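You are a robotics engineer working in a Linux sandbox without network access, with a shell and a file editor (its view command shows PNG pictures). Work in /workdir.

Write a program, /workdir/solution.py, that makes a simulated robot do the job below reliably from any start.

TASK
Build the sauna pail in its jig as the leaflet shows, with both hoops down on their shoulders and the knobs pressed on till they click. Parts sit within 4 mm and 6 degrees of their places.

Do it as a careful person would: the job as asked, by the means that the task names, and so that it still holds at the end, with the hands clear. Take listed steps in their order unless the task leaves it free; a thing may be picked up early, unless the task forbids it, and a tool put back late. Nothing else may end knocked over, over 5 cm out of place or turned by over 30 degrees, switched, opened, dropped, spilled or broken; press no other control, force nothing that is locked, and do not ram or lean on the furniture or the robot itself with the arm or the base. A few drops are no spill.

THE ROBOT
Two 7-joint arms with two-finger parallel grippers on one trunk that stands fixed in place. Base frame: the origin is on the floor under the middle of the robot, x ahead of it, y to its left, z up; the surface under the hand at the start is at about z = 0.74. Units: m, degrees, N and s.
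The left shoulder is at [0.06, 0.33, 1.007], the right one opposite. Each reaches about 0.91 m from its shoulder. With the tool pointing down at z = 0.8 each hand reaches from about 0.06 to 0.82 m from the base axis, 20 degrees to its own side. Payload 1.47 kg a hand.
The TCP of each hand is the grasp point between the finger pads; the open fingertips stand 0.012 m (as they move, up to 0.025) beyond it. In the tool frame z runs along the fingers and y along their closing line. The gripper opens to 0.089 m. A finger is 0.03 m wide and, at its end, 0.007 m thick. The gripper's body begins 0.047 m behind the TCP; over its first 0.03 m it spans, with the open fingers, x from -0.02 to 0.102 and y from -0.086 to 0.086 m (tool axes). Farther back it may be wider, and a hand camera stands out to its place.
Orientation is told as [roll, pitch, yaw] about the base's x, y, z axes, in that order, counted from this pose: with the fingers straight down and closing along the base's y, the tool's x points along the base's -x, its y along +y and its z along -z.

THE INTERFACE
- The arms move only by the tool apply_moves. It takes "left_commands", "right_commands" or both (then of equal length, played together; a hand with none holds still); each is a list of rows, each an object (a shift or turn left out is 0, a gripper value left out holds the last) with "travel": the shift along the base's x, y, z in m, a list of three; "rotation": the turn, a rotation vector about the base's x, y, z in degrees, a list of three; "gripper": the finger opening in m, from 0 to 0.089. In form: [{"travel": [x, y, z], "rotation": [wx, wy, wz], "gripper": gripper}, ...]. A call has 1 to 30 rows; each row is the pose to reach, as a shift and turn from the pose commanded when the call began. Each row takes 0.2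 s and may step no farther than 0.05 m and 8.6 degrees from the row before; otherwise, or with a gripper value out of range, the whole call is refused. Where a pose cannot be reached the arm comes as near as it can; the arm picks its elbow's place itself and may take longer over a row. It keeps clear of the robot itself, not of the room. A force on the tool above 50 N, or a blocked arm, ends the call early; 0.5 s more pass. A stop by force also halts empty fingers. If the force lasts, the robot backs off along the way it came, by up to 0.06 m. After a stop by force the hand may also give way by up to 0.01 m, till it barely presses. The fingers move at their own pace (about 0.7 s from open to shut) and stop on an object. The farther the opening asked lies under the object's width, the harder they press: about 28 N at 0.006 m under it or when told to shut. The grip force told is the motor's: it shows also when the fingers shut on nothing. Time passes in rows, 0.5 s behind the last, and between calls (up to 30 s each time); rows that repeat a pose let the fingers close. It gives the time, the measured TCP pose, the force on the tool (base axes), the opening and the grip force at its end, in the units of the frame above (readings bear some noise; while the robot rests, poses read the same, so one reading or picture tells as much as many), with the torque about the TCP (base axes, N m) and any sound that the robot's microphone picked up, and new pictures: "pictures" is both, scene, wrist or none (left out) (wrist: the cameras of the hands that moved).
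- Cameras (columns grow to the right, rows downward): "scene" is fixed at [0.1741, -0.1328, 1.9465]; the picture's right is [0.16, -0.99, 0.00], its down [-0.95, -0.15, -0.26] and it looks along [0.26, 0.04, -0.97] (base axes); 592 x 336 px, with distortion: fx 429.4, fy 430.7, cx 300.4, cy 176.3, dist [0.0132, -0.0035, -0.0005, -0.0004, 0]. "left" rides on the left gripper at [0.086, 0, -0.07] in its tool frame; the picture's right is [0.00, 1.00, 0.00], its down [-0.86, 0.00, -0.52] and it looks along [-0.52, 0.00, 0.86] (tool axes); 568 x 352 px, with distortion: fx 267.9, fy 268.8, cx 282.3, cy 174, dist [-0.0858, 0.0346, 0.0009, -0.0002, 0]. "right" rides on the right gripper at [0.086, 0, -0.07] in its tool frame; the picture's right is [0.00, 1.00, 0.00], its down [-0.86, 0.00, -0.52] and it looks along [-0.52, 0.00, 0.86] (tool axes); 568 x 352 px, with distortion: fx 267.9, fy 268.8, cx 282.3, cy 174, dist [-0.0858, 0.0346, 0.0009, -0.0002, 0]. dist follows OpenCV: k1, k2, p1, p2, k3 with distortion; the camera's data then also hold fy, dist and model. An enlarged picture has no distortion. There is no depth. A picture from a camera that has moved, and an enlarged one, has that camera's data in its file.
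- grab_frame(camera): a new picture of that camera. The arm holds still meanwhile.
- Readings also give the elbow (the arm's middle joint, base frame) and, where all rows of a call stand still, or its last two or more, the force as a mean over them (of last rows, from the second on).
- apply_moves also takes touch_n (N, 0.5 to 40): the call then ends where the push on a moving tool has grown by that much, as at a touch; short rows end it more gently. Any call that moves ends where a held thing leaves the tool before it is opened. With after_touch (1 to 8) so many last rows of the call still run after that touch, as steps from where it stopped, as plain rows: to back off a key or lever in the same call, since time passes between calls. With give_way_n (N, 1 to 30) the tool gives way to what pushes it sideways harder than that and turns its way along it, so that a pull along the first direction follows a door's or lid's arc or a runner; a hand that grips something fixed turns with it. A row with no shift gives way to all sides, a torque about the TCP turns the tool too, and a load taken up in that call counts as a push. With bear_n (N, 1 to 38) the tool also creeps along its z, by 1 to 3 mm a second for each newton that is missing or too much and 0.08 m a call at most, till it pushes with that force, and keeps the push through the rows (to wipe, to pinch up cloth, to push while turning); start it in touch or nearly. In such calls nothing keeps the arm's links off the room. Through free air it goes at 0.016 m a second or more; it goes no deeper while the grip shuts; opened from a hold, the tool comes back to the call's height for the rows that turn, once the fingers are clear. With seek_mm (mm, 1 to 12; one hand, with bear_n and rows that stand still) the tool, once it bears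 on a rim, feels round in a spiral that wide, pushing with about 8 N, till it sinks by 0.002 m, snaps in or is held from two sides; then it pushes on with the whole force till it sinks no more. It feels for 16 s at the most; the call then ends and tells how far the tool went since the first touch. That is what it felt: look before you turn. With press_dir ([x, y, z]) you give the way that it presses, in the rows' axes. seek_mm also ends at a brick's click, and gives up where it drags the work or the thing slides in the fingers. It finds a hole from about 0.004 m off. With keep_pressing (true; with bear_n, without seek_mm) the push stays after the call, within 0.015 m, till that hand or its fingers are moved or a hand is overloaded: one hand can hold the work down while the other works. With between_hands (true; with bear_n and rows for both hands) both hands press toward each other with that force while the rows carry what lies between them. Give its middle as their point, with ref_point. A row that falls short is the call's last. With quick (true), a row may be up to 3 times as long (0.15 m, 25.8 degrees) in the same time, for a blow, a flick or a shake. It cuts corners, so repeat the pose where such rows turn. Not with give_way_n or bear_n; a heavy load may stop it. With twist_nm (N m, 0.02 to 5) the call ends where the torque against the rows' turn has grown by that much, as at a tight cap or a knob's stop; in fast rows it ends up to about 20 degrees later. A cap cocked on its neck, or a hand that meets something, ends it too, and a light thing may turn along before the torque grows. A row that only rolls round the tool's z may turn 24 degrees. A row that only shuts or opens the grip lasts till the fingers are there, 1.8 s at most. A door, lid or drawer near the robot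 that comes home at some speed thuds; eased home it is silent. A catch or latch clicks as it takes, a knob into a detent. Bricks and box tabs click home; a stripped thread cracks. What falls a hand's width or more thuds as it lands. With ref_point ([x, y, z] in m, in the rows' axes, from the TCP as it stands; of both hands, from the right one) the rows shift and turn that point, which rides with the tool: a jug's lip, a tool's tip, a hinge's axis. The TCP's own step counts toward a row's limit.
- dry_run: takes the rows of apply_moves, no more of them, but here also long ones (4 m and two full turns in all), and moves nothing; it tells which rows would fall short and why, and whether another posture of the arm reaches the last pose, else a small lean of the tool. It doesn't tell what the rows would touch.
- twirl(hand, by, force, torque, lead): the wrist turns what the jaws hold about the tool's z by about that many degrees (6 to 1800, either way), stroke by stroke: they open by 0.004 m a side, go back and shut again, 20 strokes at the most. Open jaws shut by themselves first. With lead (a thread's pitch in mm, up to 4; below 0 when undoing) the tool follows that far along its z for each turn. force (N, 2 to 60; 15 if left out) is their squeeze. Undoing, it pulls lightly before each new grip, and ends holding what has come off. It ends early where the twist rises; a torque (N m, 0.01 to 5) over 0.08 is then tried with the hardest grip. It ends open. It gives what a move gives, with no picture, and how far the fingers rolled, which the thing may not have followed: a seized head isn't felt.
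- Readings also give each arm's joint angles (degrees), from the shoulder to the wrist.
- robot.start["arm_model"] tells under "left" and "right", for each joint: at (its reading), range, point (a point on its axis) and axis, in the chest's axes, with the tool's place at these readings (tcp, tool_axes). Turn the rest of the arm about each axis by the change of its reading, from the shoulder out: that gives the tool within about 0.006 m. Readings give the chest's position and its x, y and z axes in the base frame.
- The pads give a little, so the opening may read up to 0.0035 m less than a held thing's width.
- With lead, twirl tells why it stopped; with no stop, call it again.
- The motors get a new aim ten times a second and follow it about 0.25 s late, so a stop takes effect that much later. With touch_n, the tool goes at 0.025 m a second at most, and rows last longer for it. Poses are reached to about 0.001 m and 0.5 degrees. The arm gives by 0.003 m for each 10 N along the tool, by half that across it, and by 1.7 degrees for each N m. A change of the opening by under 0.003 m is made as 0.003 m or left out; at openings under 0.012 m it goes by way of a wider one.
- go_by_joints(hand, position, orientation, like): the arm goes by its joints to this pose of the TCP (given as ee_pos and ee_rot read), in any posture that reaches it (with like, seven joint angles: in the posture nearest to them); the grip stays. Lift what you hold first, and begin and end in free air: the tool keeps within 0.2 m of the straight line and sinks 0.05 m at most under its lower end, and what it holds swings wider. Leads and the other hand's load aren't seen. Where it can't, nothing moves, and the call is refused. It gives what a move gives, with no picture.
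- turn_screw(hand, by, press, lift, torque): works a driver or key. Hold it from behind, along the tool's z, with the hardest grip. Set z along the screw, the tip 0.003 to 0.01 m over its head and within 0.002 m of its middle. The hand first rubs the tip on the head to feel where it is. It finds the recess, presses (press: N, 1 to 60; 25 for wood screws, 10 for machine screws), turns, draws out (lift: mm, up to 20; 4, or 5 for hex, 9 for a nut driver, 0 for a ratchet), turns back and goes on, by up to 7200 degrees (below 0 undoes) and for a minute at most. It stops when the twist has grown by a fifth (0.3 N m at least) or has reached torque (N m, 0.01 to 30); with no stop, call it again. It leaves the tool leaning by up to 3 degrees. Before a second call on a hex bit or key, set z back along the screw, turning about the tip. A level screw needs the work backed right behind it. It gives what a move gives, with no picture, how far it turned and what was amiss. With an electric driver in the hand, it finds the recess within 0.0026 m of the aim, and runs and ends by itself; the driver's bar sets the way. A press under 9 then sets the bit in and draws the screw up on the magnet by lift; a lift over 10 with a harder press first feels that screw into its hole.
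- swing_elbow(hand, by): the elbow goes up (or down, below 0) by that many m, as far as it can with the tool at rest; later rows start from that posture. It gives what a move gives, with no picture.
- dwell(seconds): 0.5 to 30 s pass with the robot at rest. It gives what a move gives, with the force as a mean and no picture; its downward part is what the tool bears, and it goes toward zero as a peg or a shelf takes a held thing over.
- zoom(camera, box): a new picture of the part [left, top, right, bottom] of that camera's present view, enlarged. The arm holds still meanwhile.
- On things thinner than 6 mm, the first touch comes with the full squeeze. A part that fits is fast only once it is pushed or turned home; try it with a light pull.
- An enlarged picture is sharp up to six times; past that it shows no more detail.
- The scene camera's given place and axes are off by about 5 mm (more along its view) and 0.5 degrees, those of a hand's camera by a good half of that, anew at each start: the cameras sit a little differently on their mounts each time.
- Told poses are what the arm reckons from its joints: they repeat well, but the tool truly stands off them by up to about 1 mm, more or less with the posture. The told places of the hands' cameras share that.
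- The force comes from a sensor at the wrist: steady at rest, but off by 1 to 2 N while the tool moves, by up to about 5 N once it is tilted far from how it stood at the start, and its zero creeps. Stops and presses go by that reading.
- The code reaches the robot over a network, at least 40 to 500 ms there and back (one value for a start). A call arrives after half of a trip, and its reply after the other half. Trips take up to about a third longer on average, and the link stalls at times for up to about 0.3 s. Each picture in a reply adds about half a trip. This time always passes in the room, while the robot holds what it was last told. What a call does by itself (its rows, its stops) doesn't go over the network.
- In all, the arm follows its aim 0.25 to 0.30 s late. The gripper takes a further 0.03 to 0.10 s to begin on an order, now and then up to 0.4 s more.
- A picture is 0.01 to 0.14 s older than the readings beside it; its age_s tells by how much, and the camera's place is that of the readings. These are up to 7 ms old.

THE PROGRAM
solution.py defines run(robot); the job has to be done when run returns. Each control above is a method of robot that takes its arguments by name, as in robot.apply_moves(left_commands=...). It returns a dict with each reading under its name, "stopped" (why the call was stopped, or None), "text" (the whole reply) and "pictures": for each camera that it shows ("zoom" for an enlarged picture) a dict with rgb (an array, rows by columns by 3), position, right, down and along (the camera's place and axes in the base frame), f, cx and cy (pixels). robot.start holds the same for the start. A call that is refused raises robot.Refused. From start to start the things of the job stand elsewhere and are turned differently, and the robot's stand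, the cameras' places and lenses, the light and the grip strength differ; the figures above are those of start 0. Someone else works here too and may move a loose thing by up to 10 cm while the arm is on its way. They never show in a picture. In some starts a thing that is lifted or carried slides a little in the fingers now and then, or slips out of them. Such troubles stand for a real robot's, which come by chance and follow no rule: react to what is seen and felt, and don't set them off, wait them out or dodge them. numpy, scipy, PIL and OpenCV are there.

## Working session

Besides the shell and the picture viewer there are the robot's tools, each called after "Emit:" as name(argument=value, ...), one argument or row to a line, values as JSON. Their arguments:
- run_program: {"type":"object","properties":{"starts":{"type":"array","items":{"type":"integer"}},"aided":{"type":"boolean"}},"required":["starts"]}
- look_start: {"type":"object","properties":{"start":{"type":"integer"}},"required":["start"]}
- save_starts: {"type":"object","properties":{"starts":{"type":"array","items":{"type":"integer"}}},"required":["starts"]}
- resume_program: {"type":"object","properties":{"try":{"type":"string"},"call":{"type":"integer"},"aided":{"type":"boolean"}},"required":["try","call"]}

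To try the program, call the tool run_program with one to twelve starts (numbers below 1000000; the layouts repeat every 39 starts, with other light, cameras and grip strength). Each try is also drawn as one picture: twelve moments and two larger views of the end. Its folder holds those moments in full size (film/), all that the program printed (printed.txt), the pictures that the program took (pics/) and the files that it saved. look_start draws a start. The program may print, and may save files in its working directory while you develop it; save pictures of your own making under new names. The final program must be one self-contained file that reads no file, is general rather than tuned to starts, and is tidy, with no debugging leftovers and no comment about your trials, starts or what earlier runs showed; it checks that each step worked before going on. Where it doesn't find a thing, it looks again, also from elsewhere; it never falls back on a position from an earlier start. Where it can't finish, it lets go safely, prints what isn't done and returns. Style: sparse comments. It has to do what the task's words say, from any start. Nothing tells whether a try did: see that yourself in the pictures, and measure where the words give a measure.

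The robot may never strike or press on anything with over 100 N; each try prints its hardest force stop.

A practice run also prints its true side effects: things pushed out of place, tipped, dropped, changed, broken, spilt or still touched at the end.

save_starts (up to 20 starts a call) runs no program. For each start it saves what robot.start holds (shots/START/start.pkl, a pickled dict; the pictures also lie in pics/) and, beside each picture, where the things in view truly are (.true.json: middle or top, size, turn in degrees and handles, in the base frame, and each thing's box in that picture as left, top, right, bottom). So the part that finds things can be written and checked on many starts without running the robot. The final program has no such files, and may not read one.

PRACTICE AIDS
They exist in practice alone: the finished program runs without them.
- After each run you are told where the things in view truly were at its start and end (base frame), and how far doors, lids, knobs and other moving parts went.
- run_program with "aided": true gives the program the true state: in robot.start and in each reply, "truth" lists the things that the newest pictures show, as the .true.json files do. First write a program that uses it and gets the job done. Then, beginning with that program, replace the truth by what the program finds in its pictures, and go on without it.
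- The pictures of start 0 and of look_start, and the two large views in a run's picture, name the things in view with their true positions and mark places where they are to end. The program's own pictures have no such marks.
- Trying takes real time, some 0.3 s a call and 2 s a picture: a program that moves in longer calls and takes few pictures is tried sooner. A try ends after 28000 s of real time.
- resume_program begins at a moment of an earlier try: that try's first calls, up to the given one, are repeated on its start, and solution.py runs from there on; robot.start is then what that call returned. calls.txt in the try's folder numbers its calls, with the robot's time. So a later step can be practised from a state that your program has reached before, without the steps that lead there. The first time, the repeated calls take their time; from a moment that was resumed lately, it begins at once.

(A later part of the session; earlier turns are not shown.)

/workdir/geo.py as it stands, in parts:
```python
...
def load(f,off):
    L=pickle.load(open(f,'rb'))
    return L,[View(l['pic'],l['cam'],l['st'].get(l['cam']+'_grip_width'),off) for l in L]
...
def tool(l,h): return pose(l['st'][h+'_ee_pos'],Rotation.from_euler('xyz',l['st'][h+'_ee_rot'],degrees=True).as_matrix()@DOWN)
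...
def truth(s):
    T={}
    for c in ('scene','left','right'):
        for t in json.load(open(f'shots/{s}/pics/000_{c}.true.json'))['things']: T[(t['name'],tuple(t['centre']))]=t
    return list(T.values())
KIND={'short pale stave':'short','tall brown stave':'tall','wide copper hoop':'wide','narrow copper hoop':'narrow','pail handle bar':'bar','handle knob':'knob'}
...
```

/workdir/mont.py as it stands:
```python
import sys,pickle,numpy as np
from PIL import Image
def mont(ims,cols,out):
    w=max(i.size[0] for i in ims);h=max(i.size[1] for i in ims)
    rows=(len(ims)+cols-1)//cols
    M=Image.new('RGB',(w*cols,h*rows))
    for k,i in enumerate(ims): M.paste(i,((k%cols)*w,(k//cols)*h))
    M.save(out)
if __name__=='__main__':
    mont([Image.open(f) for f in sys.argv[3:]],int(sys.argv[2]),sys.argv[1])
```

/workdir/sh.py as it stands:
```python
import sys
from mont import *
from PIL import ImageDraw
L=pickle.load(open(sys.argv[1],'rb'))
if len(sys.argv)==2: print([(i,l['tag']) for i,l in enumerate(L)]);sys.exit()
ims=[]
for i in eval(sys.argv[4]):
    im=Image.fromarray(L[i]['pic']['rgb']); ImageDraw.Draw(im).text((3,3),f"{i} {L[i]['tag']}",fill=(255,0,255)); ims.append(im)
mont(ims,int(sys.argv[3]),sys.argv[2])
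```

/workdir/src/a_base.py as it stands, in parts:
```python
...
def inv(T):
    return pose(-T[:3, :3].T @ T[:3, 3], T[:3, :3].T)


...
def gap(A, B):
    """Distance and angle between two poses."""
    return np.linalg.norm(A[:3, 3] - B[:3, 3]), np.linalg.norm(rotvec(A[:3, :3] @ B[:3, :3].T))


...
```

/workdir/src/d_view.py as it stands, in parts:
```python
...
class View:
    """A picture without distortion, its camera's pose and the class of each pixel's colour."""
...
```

View /workdir/start0/pics/000_scene.png

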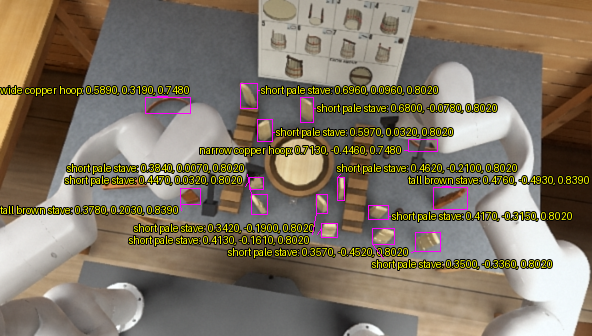

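```bash
cd /workdir && ls v shots/1 shots/1/pics runs/007_start3 && cat exp.py && cat shots/1/pics/000_scene.true.json | head -c 2500 && python -c "
import pickle
s=pickle.load(open('shots/1/start.pkl','rb'))
print({k:(v if k not in ('pictures','arm_model','text') else '...') for k,v in s.items()})
print(s['text'])
print(s['arm_model'])
"
```

```text
runs/007_start3:
calls.txt
film
film.png
log.pkl
pics
printed.txt
solution.py

shots/1:
pics
start.pkl

shots/1/pics:
000_left.json
000_left.png
000_left.true.json
000_right.json
000_right.png
000_right.true.json
000_scene.json
000_scene.png
000_scene.true.json

v:
a.png
b.png
m0.png
m1.png
m2.png
m3.png
def run(robot):
    d=D(robot)
    d.go('left',pose([0.3,0.5,1.12],rz(-40)@DOWN))
    J=np.array([0.425,0.0,0.76])
    def orbit(h,X,tag,views,k):
        for az,el,dist in views:
            e=X-dist*np.array([np.cos(np.radians(az))*np.cos(np.radians(el)),np.sin(np.radians(az))*np.cos(np.radians(el)),-np.sin(np.radians(el))])
            T=look(e,X,az)
            if T[2,3]<0.99: print('low',T[2,3]);continue
            if d.go(h,T):
                d.last=robot.dwell(seconds=0.5)
                d.shot(h,tag); d.zoom(h,k,d.px(h,X),tag)
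    orbit('right',J,'jig',[(90,60,.38),(0,60,.38),(-60,60,.38),(180,70,.38),(120,85,.36),(-90,75,.38),(90,40,.48)],2.4)
    orbit('right',np.array([0.418,-0.346,0.748]),'hoop',[(90,60,.38),(-90,60,.38),(180,85,.36)],2.4)
    orbit('right',np.array([0.24,-0.399,0.749]),'knob',[(180,50,.42),(90,80,.36),(-120,60,.40)],6)
    # tall stave
    R=rz(-139-90+180)@DOWN
    c=np.array([0.236,-0.203,0])+0.003*np.array([np.cos(np.radians(41)),np.sin(np.radians(41)),0])
    d.go('right',pose(c+[0,0,1.05],R))
    d.grip('right',0.05)
    d.move('right',pose(c+[0,0,0.951],R))
    d.shot('right','pre')
    d.grip('right',0.0)
    print(d.last['text'])
    d.shot('right','held')
    d.move('right',pose(c+[0,0,1.2],R))
    d.go('right',pose([0.45,-0.12,1.22],rz(-90)@DOWN))
    d.go('left',look([0.45,0.18,1.11],[0.45,-0.12,1.11]))
    for y in (-90,-135,-180,-225,-270):
        d.move('right',pose([0.45,-0.12,1.22],rz(y)@DOWN))
        print(y,d.last['right_joint angles'],d.last['right_ee_rot'])
        d.shot('left',f'y{y}')
        for z in (1.18,1.11,1.04): d.zoom('left',3.5,d.px('left',[0.45,-0.12,z]),f'y{y}')
    d.go('left',look([0.45,0.3,1.3],[0.45,-0.12,1.3]))
    for y in (-270,-180,-90):
        d.move('right',pose([0.45,-0.12,1.22],rz(y)@DOWN))
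        d.zoom('left',1.5,d.px('left',[0.45,-0.12,1.32]),f'g{y}')
    d.grip('left',0.089)
    d.go('right',pose(c+[0,0,1.2],R))
    d.move('right',pose(c+[0,0,0.96],R))
    d.move('right',pose(c+[0,0,0.945],R),touch_n=3,step=0.003)
    print(d.last['text'])
    d.grip('right',0.03)
    d.move('right',pose(c+[0,0,1.2],R))
    d.grip('right',0.089)
    d.go('right',pose([0.45,-0.12,1.22],rz(-90)@DOWN))
    for w in (0.089,0.05,0.02,0):
        d.grip('right',w)
        d.zoom('left',2,d.px('left',[0.45,-0.12,1.28]),f'w{w}')
        d.shot('right',f'w{w}')
    d.grip('right',0.089)
    d.move('right',pose([0.45,-0.12,1.22],rz(-180)@DOWN))
    d.zoom('left',1.5,d.px('left',[0.45,-0.12,1.32]),f'open')
    d.go('right',pose([0.3,-0.5,1.12],rz(40)@DOWN))
    orbit('left',np.array([0.507,0.438,0.748]),'wide',[(-90,60,.38),(90,60,.38),(180,85,.36)],2.4)
    orbit('left',np.array([0.31,0.34,0.748]),'bar',[(-90,60,.38),(90,70,.38),(180,85,.36),(180,50,.42)],2.4)
    d.save()
{"time_s": 0.0, "things": [{"name": "tall brown stave", "centre": [0.43, -0.235, 0.839], "size": [0.022, 0.038, 0.199], "yaw": -112.0, "tilt": 0, "foot_top_z": [0.74, 0.939], "box": [311, 148, 323, 207]}, {"name": "short pale stave", "centre": [0.3, -0.377, 0.802], "size": [0.02, 0.038, 0.125], "yaw": -128.0, "tilt": 0, "foot_top_z": [0.74, 0.865], "box": [289, 211, 303, 252]}, {"name": "short pale stave", "centre": [0.653, -0.173, 0.802], "size": [0.02, 0.038, 0.125], "yaw": 172.0, "tilt": 0, "foot_top_z": [0.74, 0.865], "box": [364, 141, 377, 179]}, {"name": "short pale stave", "centre": [0.658, -0.076, 0.802], "size": [0.02, 0.038, 0.125], "yaw": -3.0, "tilt": 0, "foot_top_z": [0.74, 0.865], "box": [351, 126, 360, 162]}, {"name": "short pale stave", "centre": [0.588, -0.028, 0.802], "size": [0.02, 0.038, 0.125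], "yaw": -42.0, "tilt": 0, "foot_top_z": [0.74, 0.865], "box": [327, 124, 333, 155]}, {"name": "short pale stave", "centre": [0.357, -0.464, 0.802], "size": [0.02, 0.038, 0.125], "yaw": 88.0, "tilt": 0, "foot_top_z": [0.74, 0.865], "box": [322, 228, 340, 267]}, {"name": "short pale stave", "centre": [0.432, -0.476, 0.802], "size": [0.02, 0.038, 0.125], "yaw": -44.0, "tilt": 0, "foot_top_z": [0.74, 0.865], "box": [354, 219, 363, 264]}, {"name": "tall brown stave", "centre": [0.5, -0.089, 0.784], "size": [0.022, 0.038, 0.199], "yaw": 67.0, "tilt": 82, "foot_top_z": [0.758, 0.81], "box": [302, 147, 326, 179]}, {"name": "short pale stave", "centre": [0.57, -0.047, 0.757], "size": [0.02, 0.038, 0.125], "yaw": 24.0, "tilt": 90, "foot_top_z": [0.736, 0.777], "box": [313, 147, 345, 168]}, {"name": "short pale stave", "centre": [0.663, 0.086, 0.802], "size": [0.02, 0.038, 0.125], "yaw": -95.0, "tilt": 0, "foot_top_z": [0.74, 0.865], "box": [329, 105, 339, 138]}, {"name": "short pale stave", "centre": [0.382, -0.02, 0.802], "size": [0.02, 0.038, 0.125], "yaw": 154.0, "tilt": 0, "foot_top_z": [0.74, 0.865], "box": [271, 136, 277, 174]}, {"name": "short pale stave", "centre": [0.377, 0.253, 0.802], "size": [0.02, 0.038, 0.125], "yaw": -136.0, "tilt": 0, "foot_top_z": [0.74, 0.865]}, {"name": "short pale stave", "centre": [0.299, 0.124, 0.802], "size": [0.02, 0.038, 0.125], "yaw": -146.0, "tilt": 0, "foot_top_z": [0.74, 0.865], "box": [231, 148, 241, 158]}, {"name": "short pale stave", "centre": [0.301, -0.181, 0.802], "size": [0.02, 0.038, 0.125], "yaw": -174.0, "tilt": 0, "foot_top_z": [0.74, 0.865], "box": [265, 170, 274, 210]}, {"name": "wide copper hoop",{'stopped': None, 'text': '...', 'clock': 0.0, 'left_ee_pos': [0.435, 0.1578, 1.0425], 'left_ee_rot': [0.1, 0.1, 0.0], 'left_ft_force':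 [0.0, 0.0, 0.0], 'left_wrist_torque': [0.0, 0.0, 0.0], 'left_grip_width': 0.0887, 'left_finger_force': 0.0, 'left_joint angles': [39.9, -13.2, -13.6, 117.9, -3.2, 75.1, -152.6], 'left_elbow': [0.055, 0.351, 1.3041], 'right_ee_pos': [0.4149, -0.2054, 1.0314], 'right_ee_rot': [0.0, 0.0, -0.1], 'right_ft_force': [0.0, 0.0, 0.0], 'right_wrist_torque': [0.0, 0.0, 0.0], 'right_grip_width': 0.0887, 'right_finger_force': 0.1, 'right_joint angles': [79.4, -32.6, -47.7, 125.1, -23.9, 79.2, -138.6], 'right_elbow': [0.074, -0.4631, 1.273], 'chest position': [-0.0, -0.0001, 1.0071], 'chest axes': [[1.0, -0.0002, 0.0], [0.0002, 1.0, 0.0], [0.0, 0.0, 1.0]], 'pictures': '...', 'arm_model': '...'}
clock: 0.0
left_ee_pos: [0.435, 0.1578, 1.0425]
left_ee_rot: [0.1, 0.1, 0.0]
left_ft_force: [0.0, 0.0, 0.0]
left_wrist_torque: [0.0, 0.0, 0.0]
left_grip_width: 0.0887
left_finger_force: 0.0
left_joint angles: [39.9, -13.2, -13.6, 117.9, -3.2, 75.1, -152.6]
left_elbow: [0.055, 0.351, 1.3041]
right_ee_pos: [0.4149, -0.2054, 1.0314]
right_ee_rot: [0.0, 0.0, -0.1]
right_ft_force: [0.0, 0.0, 0.0]
right_wrist_torque: [0.0, 0.0, 0.0]
right_grip_width: 0.0887
right_finger_force: 0.1
right_joint angles: [79.4, -32.6, -47.7, 125.1, -23.9, 79.2, -138.6]
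right_elbow: [0.074, -0.4631, 1.273]
chest position: [-0.0, -0.0001, 1.0071]
chest axes: [[1.0, -0.0002, 0.0], [0.0002, 1.0, 0.0], [0.0, 0.0, 1.0]]
{'left': {'at': [39.85, -13.21, -13.59, 117.92, -3.19, 75.1, -152.56], 'range': [[-175.0, 175.0], [-116.0, 118.0], [-175.0, 175.0], [-3.0, 181.0], [-175.0, 175.0], [-95.0, 178.0], [-175.0, 175.0]], 'point': [[0.06, 0.33, 0.0], [0.06, 0.33, 0.0], [0.0086, 0.3729, 0.2852], [0.0546, 0.3505, 0.2969], [0.368, 0.1927, 0.2827], [0.368, 0.1927, 0.2827], [0.4352, 0.1578, 0.1855]], 'axis': [[0.0, 0.0, -1.0], [0.6408, 0.7677, 0.0], [0.1754, -0.1465, -0.9735], [0.4473, 0.8928, -0.0537], [-0.8571, 0.445, 0.2596], [0.4608, 0.8875, 0.0001], [0.0023, -0.0013, 1.0]], 'slides': [False, False, False, False, False, False, False], 'tcp': [0.4349, 0.158, 0.0357], 'tool_axes': [[-1.0, 0.0, 0.0023], [0.0, 1.0, 0.0013], [-0.0023, 0.0013, -1.0]]}, 'right': {'at': [79.4, -32.63, -47.7, 125.09, -23.95, 79.2, -138.59], 'range': [[-175.0, 175.0], [-116.0, 118.0], [-175.0, 175.0], [-3.0, 181.0], [-175.0, 175.0], [-95.0, 178.0], [-175.0, 175.0]], 'point': [[0.06, -0.33, 0.0], [0.06, -0.33, 0.0], [0.0309, -0.4853, 0.2467], [0.0746, -0.4632, 0.2658], [0.3578, -0.2557, 0.2713], [0.3578, -0.2557, 0.2713], [0.4149, -0.2055, 0.1743]], 'axis': [[0.0, 0.0, 1.0], [-0.9829, 0.184, 0.0], [-0.0992, -0.53, 0.8421], [-0.547, 0.736, 0.3988], [0.7372, 0.6492, -0.1871], [-0.6609, 0.7505, 0.0001], [0.0002, 0.0002, -1.0]], 'slides': [False, False, False, False, False, False, False], 'tcp': [0.4149, -0.2054, 0.0245], 'tool_axes': [[-1.0, 0.0008, -0.0002], [0.0008, 1.0, 0.0002], [0.0002, 0.0002, -1.0]]}}
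```

```bash
cd /workdir && python - <<'E'
exec(open('geo.py').read())
J=pickle.load(open('jigs.pkl','rb'))
print(type(J), [ (k,np.round(J[k]).tolist()) for k in (J if isinstance(J,dict) else range(len(J)))])
mont([Image.open(f'shots/{s}/pics/000_scene.png') for s in (1,5,12,16,25,33)],2,'v/a.png')
S=np.array([[0.06,0.33],[0.06,-0.33]])
far=[]
for s in range(39):
    for t in truth(s):
        d=np.linalg.norm(S-t['centre'][:2],axis=1).min()
        if d>0.68: far.append((s,KIND[t['name']],round(d,3),t['tilt']))
        if KIND[t['name']] not in('short','tall') and (t['tilt']>0 or t['centre'][2]>0.75): print(s,t)
print(far)
E
```

```text
<class 'dict'> [(0, [527.0, -80.0, -0.0]), (1, [482.0, -130.0, 0.0]), (2, [478.0, -132.0, -0.0]), (3, [427.0, 18.0, -0.0]), (4, [583.0, -32.0, -0.0]), (5, [431.0, -82.0, 0.0]), (6, [482.0, -79.0, 0.0]), (7, [428.0, -27.0, -0.0]), (8, [426.0, -30.0, 0.0]), (9, [529.0, -27.0, 0.0]), (10, [478.0, -81.0, -0.0]), (11, [528.0, -34.0, 0.0]), (12, [427.0, -133.0, 0.0]), (13, [583.0, -80.0, -0.0]), (14, [426.0, -29.0, 0.0]), (15, [430.0, -177.0, 1.0]), (16, [581.0, 19.0, 1.0]), (17, [583.0, -34.0, -0.0]), (18, [479.0, -33.0, 0.0]), (19, [426.0, -81.0, -0.0]), (20, [430.0, -81.0, 0.0]), (21, [482.0, -83.0, -0.0]), (22, [479.0, -81.0, 0.0]), (23, [482.0, -181.0, -0.0]), (24, [479.0, -82.0, -0.0]), (25, [479.0, -131.0, -0.0]), (26, [577.0, -127.0, -0.0]), (27, [530.0, -180.0, 0.0]), (28, [531.0, -28.0, 0.0]), (29, [532.0, -28.0, 0.0]), (30, [428.0, 20.0, 0.0]), (31, [535.0, -127.0, -0.0]), (32, [430.0, -128.0, -0.0]), (33, [428.0, -82.0, 0.0]), (34, [478.0, -28.0, 0.0]), (35, [432.0, -79.0, -1.0]), (36, [529.0, -83.0, -0.0]), (37, [428.0, -180.0, 0.0]), (38, [480.0, 15.0, 0.0])]
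[(4, 'short', np.float64(0.765), 0), (4, 'short', np.float64(0.691), 0), (6, 'short', np.float64(0.682), 0), (9, 'short', np.float64(0.695), 0), (11, 'short', np.float64(0.686), 0), (11, 'short', np.float64(0.714), 0), (13, 'short', np.float64(0.711), 0), (13, 'tall', np.float64(0.748), 0), (13, 'short', np.float64(0.746), 0), (13, 'wide', np.float64(0.681), 0), (13, 'narrow', np.float64(0.682), 0), (16, 'tall', np.float64(0.744), 94), (16, 'short', np.float64(0.709), 88), (16, 'short', np.float64(0.728), 0), (17, 'short', np.float64(0.732), 0), (17, 'short', np.float64(0.696), 0), (17, 'tall', np.float64(0.7), 0), (18, 'short', np.float64(0.691), 0), (26, 'tall', np.float64(0.691), 0), (26, 'short', np.float64(0.714), 0), (26, 'short', np.float64(0.74), 0), (27, 'short', np.float64(0.682), 52), (28, 'short', np.float64(0.709), 0), (29, 'short', np.float64(0.695), 0), (36, 'short', np.float64(0.697), 0)]
```

View /workdir/v/a.png

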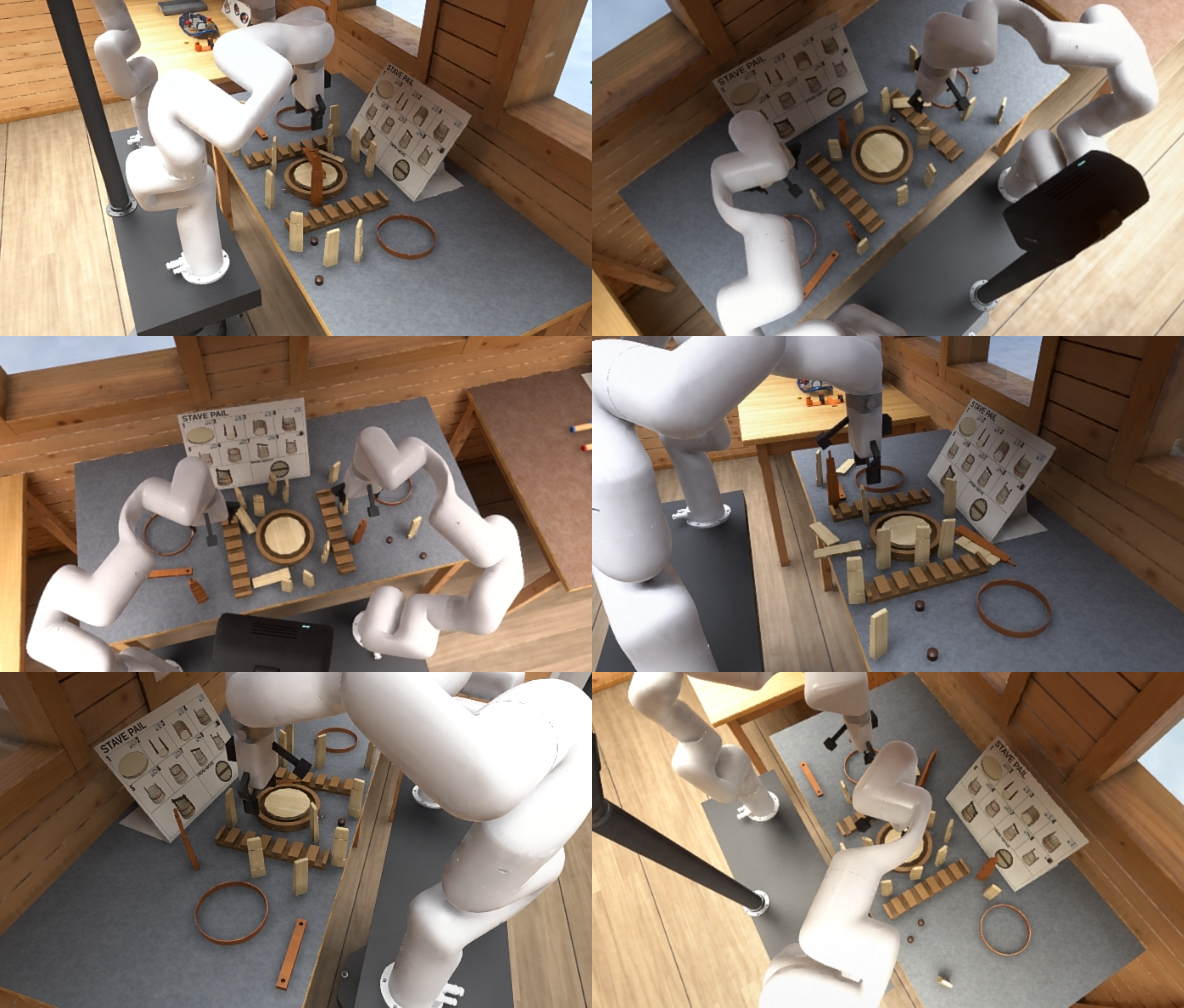

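```bash
cd /workdir && python sh.py runs/007_start3/log.pkl && python - <<'E'
import pickle
L=pickle.load(open('/workdir/runs/007_start3/log.pkl','rb'))
print([i for i,l in enumerate(L) if l['tag'].startswith('w0') or l['tag'] in('w0','open','held')])
E
python sh.py runs/007_start3/log.pkl v/a.png 3 "[i for i,l in enumerate(L) if l['tag'].startswith('w0') or l['tag'] in('w0','open','g-270','g-180','g-90')]"
```

```text
[(0, 'jig'), (1, 'jig'), (2, 'jig'), (3, 'jig'), (4, 'jig'), (5, 'jig'), (6, 'jig'), (7, 'jig'), (8, 'jig'), (9, 'jig'), (10, 'jig'), (11, 'jig'), (12, 'jig'), (13, 'jig'), (14, 'hoop'), (15, 'hoop'), (16, 'hoop'), (17, 'hoop'), (18, 'hoop'), (19, 'hoop'), (20, 'knob'), (21, 'knob'), (22, 'knob'), (23, 'knob'), (24, 'knob'), (25, 'knob'), (26, 'pre'), (27, 'held'), (28, 'y-90'), (29, 'y-90'), (30, 'y-90'), (31, 'y-90'), (32, 'y-135'), (33, 'y-135'), (34, 'y-135'), (35, 'y-135'), (36, 'y-180'), (37, 'y-180'), (38, 'y-180'), (39, 'y-180'), (40, 'y-225'), (41, 'y-225'), (42, 'y-225'), (43, 'y-225'), (44, 'y-270'), (45, 'y-270'), (46, 'y-270'), (47, 'y-270'), (48, 'g-270'), (49, 'g-180'), (50, 'g-90'), (51, 'w0.089'), (52, 'w0.089'), (53, 'w0.05'), (54, 'w0.05'), (55, 'w0.02'), (56, 'w0.02'), (57, 'w0'), (58, 'w0'), (59, 'open'), (60, 'wide'), (61, 'wide'), (62, 'wide'), (63, 'wide'), (64, 'wide'), (65, 'wide'), (66, 'bar'), (67, 'bar'), (68, 'bar'), (69, 'bar'), (70, 'bar'), (71, 'bar'), (72, 'bar'), (73, 'bar')]
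[27, 51, 52, 53, 54, 55, 56, 57, 58, 59]
```

View /workdir/v/a.png

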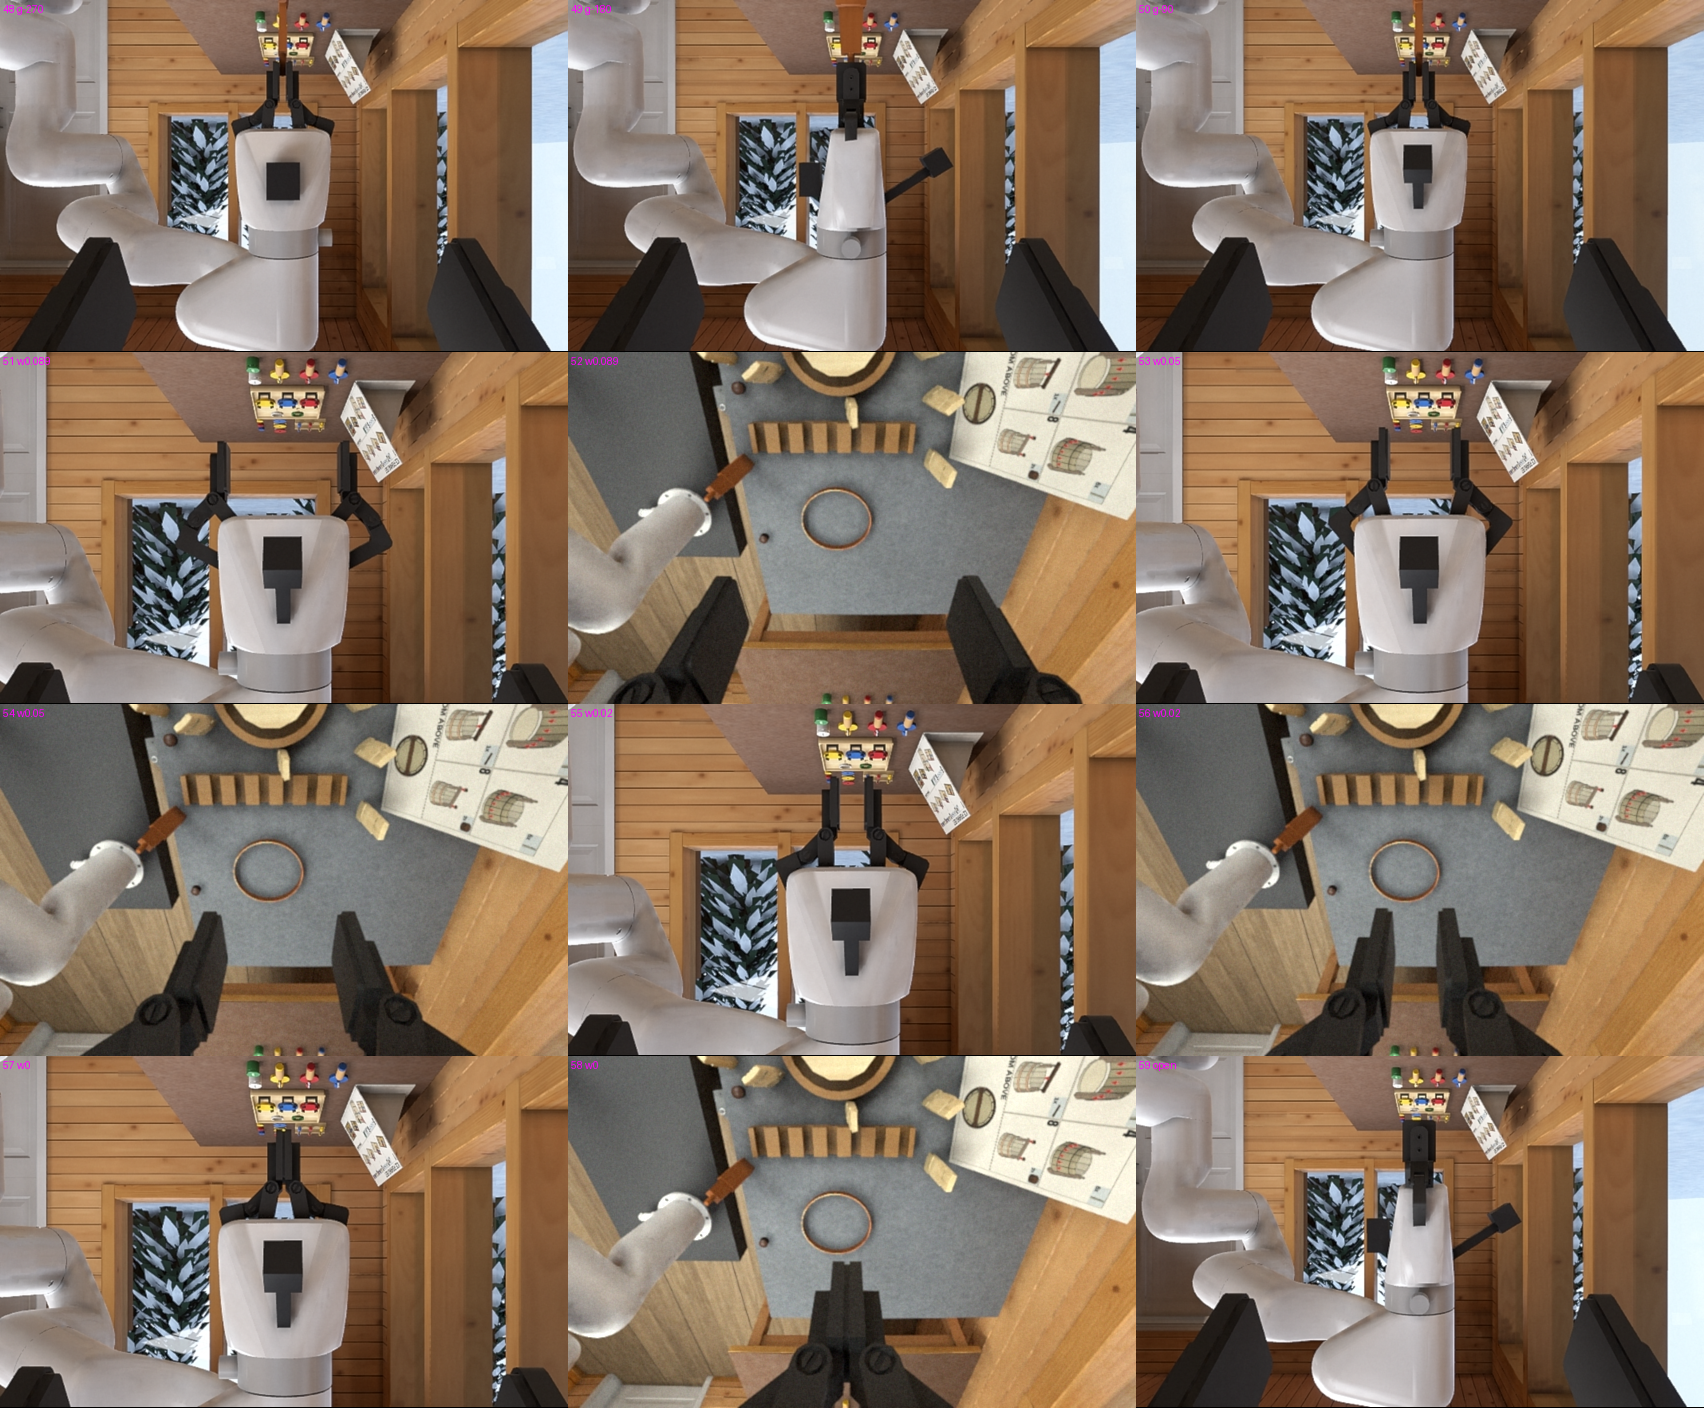

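```bash
cd /workdir && python - <<'E'
exec(open('geo.py').read())
L=pickle.load(open('runs/007_start3/log.pkl','rb'))
for i in (0,1,26,27,28):
    l=L[i];print({k:v for k,v in l['pic'].items() if k!='rgb'});print(l['st'])
    v=View(l['pic'],l['cam'],0,{}); print(gap(v.tool,tool(l,l['cam'])), (inv(tool(l,l['cam']))@v.told).round(4))
E
cat runs/007_start3/printed.txt | head -70; head -30 runs/007_start3/calls.txt
```

```text
{'position': array([ 0.4245, -0.1909,  1.0885]), 'right': array([-1.    , -0.0032,  0.0031]), 'down': array([-0.0013,  0.8654,  0.501 ]), 'along': array([-0.0043,  0.501 , -0.8654]), 'f': 267.9, 'cx': 282.3, 'cy': 174.0, 'fy': 268.8, 'dist': array([-0.0858,  0.0346,  0.0009, -0.0002,  0.    ]), 'model': 'radial', 'age_s': 0.016}
{'stopped': None, 'clock': 8.7, 'left_ee_pos': [0.2996, 0.5001, 1.12], 'left_ee_rot': [0.0, -0.1, -40.0], 'left_ft_force': [0.0, 0.0, 0.2], 'left_mean force': [0.08, -0.08, 0.16], 'left_wrist_torque': [0.0, 0.01, -0.01], 'left_grip_width': 0.0888, 'left_finger_force': 0.1, 'left_joint angles': [-35.8, -34.4, 0.2, 122.6, 0.2, 91.8, 104.4], 'left_elbow': [-0.0389, 0.258, 1.2779], 'right_ee_pos': [0.4251, -0.1058, 1.0174], 'right_ee_rot': [0.1, 1.1, 90.2], 'right_ft_force': [0.2, -0.2, 0.3], 'right_mean force': [0.12, -0.23, 0.33], 'right_wrist_torque': [0.03, 0.03, 0.0], 'right_grip_width': 0.0888, 'right_finger_force': 0.0, 'right_joint angles': [28.5, -8.9, 3.3, 118.1, -0.3, 71.4, 121.6], 'right_elbow': [0.0641, -0.3239, 1.305], 'chest position': [-0.0001, -0.0001, 1.0069], 'chest axes': [[1.0, 0.0, 0.0], [0.0, 1.0, 0.0], [0.0, 0.0, 1.0]]}
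(np.float64(0.0013390898060598587), np.float64(0.08416454273632276)) [[-2.000e-04 -8.557e-01 -5.175e-01  8.640e-02]
 [ 1.000e+00 -9.000e-04  1.100e-03  1.000e-03]
 [-1.300e-03 -5.175e-01  8.557e-01 -6.950e-02]
 [ 0.000e+00  0.000e+00  0.000e+00  1.000e+00]]
{'position': array([ 0.4245, -0.1909,  1.0885]), 'right': array([-1.    , -0.0032,  0.0031]), 'down': array([-0.0013,  0.8654,  0.501 ]), 'along': array([-0.0043,  0.501 , -0.8654]), 'f': 628.1, 'cx': 285.8, 'cy': 176.8, 'age_s': 0.018}
{'stopped': None, 'clock': 8.7, 'left_ee_pos': [0.2996, 0.5001, 1.12], 'left_ee_rot': [0.0, -0.1, -40.0], 'left_ft_force': [0.0, 0.0, 0.2], 'left_mean force': [0.08, -0.08, 0.16], 'left_wrist_torque': [0.0, 0.01, -0.01], 'left_grip_width': 0.0888, 'left_finger_force': 0.1, 'left_joint angles': [-35.8, -34.4, 0.2, 122.6, 0.2, 91.8, 104.4], 'left_elbow': [-0.0389, 0.258, 1.2779], 'right_ee_pos': [0.4251, -0.1058, 1.0174], 'right_ee_rot': [0.1, 1.1, 90.2], 'right_ft_force': [0.2, -0.2, 0.3], 'right_mean force': [0.12, -0.23, 0.33], 'right_wrist_torque': [0.03, 0.03, 0.0], 'right_grip_width': 0.0888, 'right_finger_force': 0.0, 'right_joint angles': [28.5, -8.9, 3.3, 118.1, -0.3, 71.4, 121.6], 'right_elbow': [0.0641, -0.3239, 1.305], 'chest position': [-0.0001, -0.0001, 1.0069], 'chest axes': [[1.0, 0.0, 0.0], [0.0, 1.0, 0.0], [0.0, 0.0, 1.0]]}
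(np.float64(0.0013390898060598587), np.float64(0.08416454273632276)) [[-2.000e-04 -8.557e-01 -5.175e-01  8.640e-02]
 [ 1.000e+00 -9.000e-04  1.100e-03  1.000e-03]
 [-1.300e-03 -5.175e-01  8.557e-01 -6.950e-02]
 [ 0.000e+00  0.000e+00  0.000e+00  1.000e+00]]
{'position': array([ 0.1823, -0.1362,  1.0199]), 'right': array([ 0.7557,  0.655 , -0.0018]), 'down': array([ 0.5615, -0.6464,  0.5166]), 'along': array([ 0.3373, -0.3913, -0.8562]), 'f': 267.9, 'cx': 282.3, 'cy': 174.0, 'fy': 268.8, 'dist': array([-0.0858,  0.0346,  0.0009, -0.0002,  0.    ]), 'model': 'radial', 'age_s': 0.041}
{'stopped': None, 'clock': 67.6, 'left_ee_pos': [0.2997, 0.5001, 1.12], 'left_ee_rot': [0.0, -0.1, -40.0], 'left_ft_force': [-0.1, -0.2, 0.3], 'left_wrist_torque': [0.02, -0.02, -0.01], 'left_grip_width': 0.0888, 'left_finger_force': 0.1, 'left_joint angles': [-35.8, -34.4, 0.2, 122.6, 0.3, 91.8, 104.4], 'left_elbow': [-0.0389, 0.2582, 1.278], 'right_ee_pos': [0.2381, -0.2022, 0.9507], 'right_ee_rot': [-0.1, 0.0, -49.0], 'right_ft_force': [0.2, -0.3, -0.2], 'right_wrist_torque': [0.05, 0.03, 0.0], 'right_grip_width': 0.05, 'right_finger_force': 0.1, 'right_joint angles': [35.0, -54.2, 0.6, 160.8, 0.5, 73.5, -95.8], 'right_elbow': [-0.11, -0.448, 1.2212], "right joints allow a turn about the tool's z of": [260.0, -160.0], 'chest position': [-0.0001, -0.0002, 1.0069], 'chest axes': [[1.0, 0.0, 0.0], [0.0, 1.0, 0.0001], [0.0, -0.0001, 1.0]]}
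(np.float64(0.0014368295818775023), np.float64(0.12475510971646941)) [[-1.400e-03 -8.562e-01 -5.166e-01  8.640e-02]
 [ 1.000e+00 -1.200e-03 -7.000e-04  1.100e-03]
 [-0.000e+00 -5.166e-01  8.562e-01 -6.920e-02]
 [ 0.000e+00  0.000e+00  0.000e+00  1.000e+00]]
{'position': array([ 0.1825, -0.1354,  1.0204]), 'right': array([ 0.7559,  0.6547, -0.0009]), 'down': array([ 0.5611, -0.6473,  0.5159]), 'along': array([ 0.3373, -0.3904, -0.8567]), 'f': 267.9, 'cx': 282.3, 'cy': 174.0, 'fy': 268.8, 'dist': array([-0.0858,  0.0346,  0.0009, -0.0002,  0.    ]), 'model': 'radial', 'age_s': 0.032}
{'stopped': None, 'clock': 69.1, 'left_ee_pos': [0.2998, 0.5002, 1.1199], 'left_ee_rot': [0.0, -0.1, -40.0], 'left_ft_force': [0.0, -0.1, 0.1], 'left_mean force': [-0.07, -0.14, 0.16], 'left_wrist_torque': [0.02, 0.01, -0.01], 'left_grip_width': 0.0888, 'left_finger_force': 0.1, 'left_joint angles': [-35.8, -34.4, 0.2, 122.6, 0.3, 91.8, 104.4], 'left_elbow': [-0.0389, 0.2582, 1.278], 'right_ee_pos': [0.2384, -0.2013, 0.9511], 'right_ee_rot': [0.0, 0.1, -49.1], 'right_ft_force': [0.2, -0.3, 0.4], 'right_mean force': [0.34, -0.25, 0.25], 'right_wrist_torque': [0.09, 0.02, 0.01], 'right_grip_width': 0.0081, 'right_finger_force': 27.9, 'right_joint angles': [35.0, -54.1, 0.6, 160.7, 0.6, 73.4, -95.8], 'right_elbow': [-0.109, -0.448, 1.2213], "right joints allow a turn about the tool's z of": [260.0, -160.0], 'chest position': [-0.0001, -0.0001, 1.0069], 'chest axes': [[1.0, 0.0, 0.0], [0.0, 1.0, 0.0], [0.0, 0.0, 1.0]]}
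(np.float64(0.001366854995096217), np.float64(0.06289582210365594)) [[-1.000e-04 -8.557e-01 -5.174e-01  8.650e-02]
 [ 1.000e+00  4.000e-04 -7.000e-04  9.000e-04]
 [ 8.000e-04 -5.174e-01  8.557e-01 -6.910e-02]
 [ 0.000e+00  0.000e+00  0.000e+00  1.000e+00]]
{'position': array([0.4493, 0.1802, 1.1103]), 'right': array([ 1.0e+00, -2.3e-03, -8.0e-04]), 'down': array([ 8.0e-04, -3.7e-03,  1.0e+00]), 'along': array([-0.0023, -1.    , -0.0037]), 'f': 267.9, 'cx': 282.3, 'cy': 174.0, 'fy': 268.8, 'dist': array([-0.0858,  0.0346,  0.0009, -0.0002,  0.    ]), 'model': 'radial', 'age_s': 0.031}
{'stopped': None, 'clock': 76.5, 'left_ee_pos': [0.4502, 0.0756, 1.1475], 'left_ee_rot': [0.0, -58.6, -90.1], 'left_ft_force': [0.2, -0.4, 0.1], 'left_wrist_torque': [-0.01, 0.06, 0.0], 'left_grip_width': 0.0888, 'left_finger_force': 0.1, 'left_joint angles': [8.2, -16.2, 0.6, 121.7, 61.2, 74.7, 80.9], 'left_elbow': [0.029, 0.334, 1.303], 'right_ee_pos': [0.4489, -0.1203, 1.2198], 'right_ee_rot': [0.1, 0.0, -90.4], 'right_ft_force': [0.4, -0.3, -0.1], 'right_wrist_torque': [0.05, 0.06, 0.0], 'right_grip_width': 0.0081, 'right_finger_force': 28.4, 'right_joint angles': [26.5, 0.8, 1.9, 73.5, -0.1, 105.6, -61.3], 'right_elbow': [0.1099, -0.3029, 1.299], "right joints allow a turn about the tool's z of": [230.0, -110.0], 'chest position': [-0.0001, -0.0001, 1.0069], 'chest axes': [[1.0, 0.0, 0.0], [0.0, 1.0, 0.0], [0.0, 0.0, 1.0]]}
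(np.float64(0.0011477607896638843), np.float64(0.057190624065168186)) [[ 4.000e-04 -8.555e-01 -5.178e-01  8.620e-02]
 [ 1.000e+00  8.000e-04 -6.000e-04 -1.100e-03]
 [ 9.000e-04 -5.178e-01  8.555e-01 -6.990e-02]
 [ 0.000e+00  0.000e+00  0.000e+00  1.000e+00]]
go left [-35. -34.   0. 122.   0.  92. 105.] [-35.7, -34.3, 0.2, 122.5, 0.2, 91.9, 104.5] 1.6 None
go right [ 32.  -9.   0. 118.  -1.  71. 122.] [28.5, -8.9, 3.3, 118.2, -0.3, 71.4, 121.6] 7.6 None
go right [  51.  -11.    0.  120.    1.   72. -129.] [52.1, -10.5, -0.6, 119.7, 0.7, 71.6, -128.7] 14.8 None
go right [ 53.   9.   0.  98.   1.  73. -67.] [51.1, 8.8, 2.1, 98.2, 0.9, 72.6, -67.0] 18.3 None
go right [ 41.   5.   0. 103.  -8.  64.  44.] [47.7, 4.6, -7.4, 103.4, -7.1, 63.5, 43.1] 22.7 None
go right [ 55.  11.   0.  96. -24.  85. 120.] [59.1, 11.0, -4.7, 96.5, -22.8, 84.3, 119.0] 26.6 None
go right [ 40.  -1.   0. 110.  14.  61. -56.] [41.8, -1.0, -1.5, 110.3, 13.9, 61.0, -55.2] 32.3 None
go right [ -1. -22.   0. 130.  20.  73.  83.] [-0.1, -21.8, -0.8, 129.8, 19.5, 73.1, 83.3] 37.3 None
go right [-18. -19.   0. 130.  -1.  69.  72.] [-17.9, -19.2, -0.3, 130.0, -1.0, 69.0, 72.1] 40.1 None
go right [ 13. -21.   0. 132.   1.  69. -77.] [15.2, -21.3, -1.6, 131.8, 0.6, 69.0, -76.5] 45.4 None
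go right [ -3. -48.   0. 158.   2.  43.  -5.] [-3.4, -47.8, -0.1, 158.6, 2.2, 42.9, -4.7] 49.1 None
go right [-10. -15.   0. 123.  -2.  80. -10.] [-8.9, -15.6, -1.1, 123.9, -1.7, 80.1, -9.6] 52.2 None
go right [  4. -64.   0. 158. -21.  88.  95.] [3.9, -64.5, 0.0, 157.6, -21.2, 88.5, 94.6] 56.6 None
go right [  7. -50.   0. 147.   1.  82. -54.] [6.1, -49.7, 0.3, 147.1, 1.3, 81.8, -53.8] 61.8 None
go right [ 36. -52.   0. 144.  -0.  89. -95.] [34.6, -52.6, 0.8, 143.8, 0.6, 88.7, -96.1] 64.9 None
clock: 69.1
left_ee_pos: [0.2998, 0.5002, 1.1199]
left_ee_rot: [0.0, -0.1, -40.0]
left_ft_force: [0.0, -0.1, 0.1]
left_mean force: [-0.07, -0.14, 0.16]
left_wrist_torque: [0.02, 0.01, -0.01]
left_grip_width: 0.0888
left_finger_force: 0.1
left_joint angles: [-35.8, -34.4, 0.2, 122.6, 0.3, 91.8, 104.4]
left_elbow: [-0.0389, 0.2582, 1.278]
right_ee_pos: [0.2384, -0.2013, 0.9511]
right_ee_rot: [0.0, 0.1, -49.1]
right_ft_force: [0.2, -0.3, 0.4]
right_mean force: [0.34, -0.25, 0.25]
right_wrist_torque: [0.09, 0.02, 0.01]
right_grip_width: 0.0081
right_finger_force: 27.9
right_joint angles: [35.0, -54.1, 0.6, 160.7, 0.6, 73.4, -95.8]
right_elbow: [-0.109, -0.448, 1.2213]
right joints allow a turn about the tool's z of: [260.0, -160.0]
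chest position: [-0.0001, -0.0001, 1.0069]
chest axes: [[1.0, 0.0, 0.0], [0.0, 1.0, 0.0], [0.0, 0.0, 1.0]]
go right [ 28.   1.   0.  73.  -0. 106. -62.] [26.5, 1.1, 1.9, 73.1, -0.1, 105.7, -61.8] 73.4 None
go left [  9. -16.   0. 122.  61.  75.  81.] [8.3, -16.2, 0.6, 121.7, 61.2, 74.7, 80.9] 75.6 None
-90 [26.5, 0.8, 1.9, 73.5, -0.1, 105.6, -61.3] [0.1, 0.0, -90.4]
-135 [26.4, 1.3, 2.0, 72.9, -0.1, 105.8, -16.9] [0.1, 0.0, -134.8]
-180 [26.3, 1.3, 1.8, 72.7, 0.3, 105.9, 28.3] [-0.3, -0.1, 179.9]
-225 [26.4, 1.2, 2.0, 73.1, 0.1, 105.7, 73.0] [-0.1, -0.1, 135.4]
-270 [26.3, 1.4, 2.0, 72.8, 0.0, 106.1, 118.8] [0.3, 0.1, 89.6]
go left [-14.  -8.   0.  85.  61. 109.  95.] [-12.2, -8.4, -1.8, 84.9, 61.1, 108.8, 94.5] 89.8 None
go right [ 36. -41.   0. 112.  -0. 109. -95.] [37.1, -41.3, -0.4, 112.2, -0.5, 109.2, -94.5] 100.5 None
stopped stopped in row 5 (right hand): the force on the tool changed by as much as was asked; the commanded pose now lies on the row's line, as far along as the tool got
clock: 104.6
left_ee_pos: [0.4501, 0.1956, 1.3375]
left_ee_rot: [0.2, -58.9, -90.3]
left_ft_force: [0.2, -0.6, 0.1]
left_wrist_torque: [0.02, 0.04, 0.01]
left_grip_width: 0.0888
left_finger_force: 0.1
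left_joint angles: [-12.1, -8.4, -1.8, 84.9, 61.0, 108.8, 94.6]
left_elbow: [0.0689, 0.3339, 1.3049]
right_ee_pos: [0.2385, -0.2016, 0.9508]
right_ee_rot: [0.1, 0.0, -49.4]
right_ft_force: [0.3, -0.2, 0.0]
right_wrist_torque: [0.03, 0.06, 0.01]
right_grip_width: 0.0081
right_finger_force: 28.0
right_joint angles: [36.5, -54.1, -0.7, 160.8, -0.5, 73.3, -94.3]
right_elbow: [-0.106, -0.4533, 1.221]
right joints allow a turn about the tool's z of: [260.0, -160.0]
chest position: [-0.0001, -0.0001, 1.0069]
chest axes: [[1.0, 0.0, 0.0], [0.0, 1.0, 0.0], [0.0, 0.0, 1.0]]
stopped in row 5 (right hand): the force on the tool changed by as much as was asked; the commanded pose now lies on the row's line, as far along as the tool got
go right [ 28.   1.   0.  73.  -0. 106. -62.] [28.0, 1.3, 0.2, 72.8, 0.2, 106.0, -62.0] 111.9 None
go right [-35. -34.   0. 123.  -0.  92. 105.] [-35.5, -34.3, 0.0, 122.4, 0.1, 91.9, 104.7] 125.8 None
1 1.6 s go_by_joints
2 7.6 s go_by_joints
3 8.7 s dwell
4 8.8 s grab_frame
5 9.0 s zoom
6 14.8 s go_by_joints
7 15.9 s dwell
8 16.0 s grab_frame
9 16.1 s zoom
10 18.3 s go_by_joints
11 19.4 s dwell
12 19.5 s grab_frame
13 19.6 s zoom
14 22.7 s go_by_joints
15 23.9 s dwell
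16 24.0 s grab_frame
17 24.1 s zoom
18 26.6 s go_by_joints
19 27.7 s dwell
20 27.8 s grab_frame
21 27.9 s zoom
22 32.3 s go_by_joints
23 33.4 s dwell
24 33.5 s grab_frame
25 33.7 s zoom
26 37.3 s go_by_joints
27 38.5 s dwell
28 38.6 s grab_frame
29 38.8 s zoom
30 40.1 s go_by_joints
```

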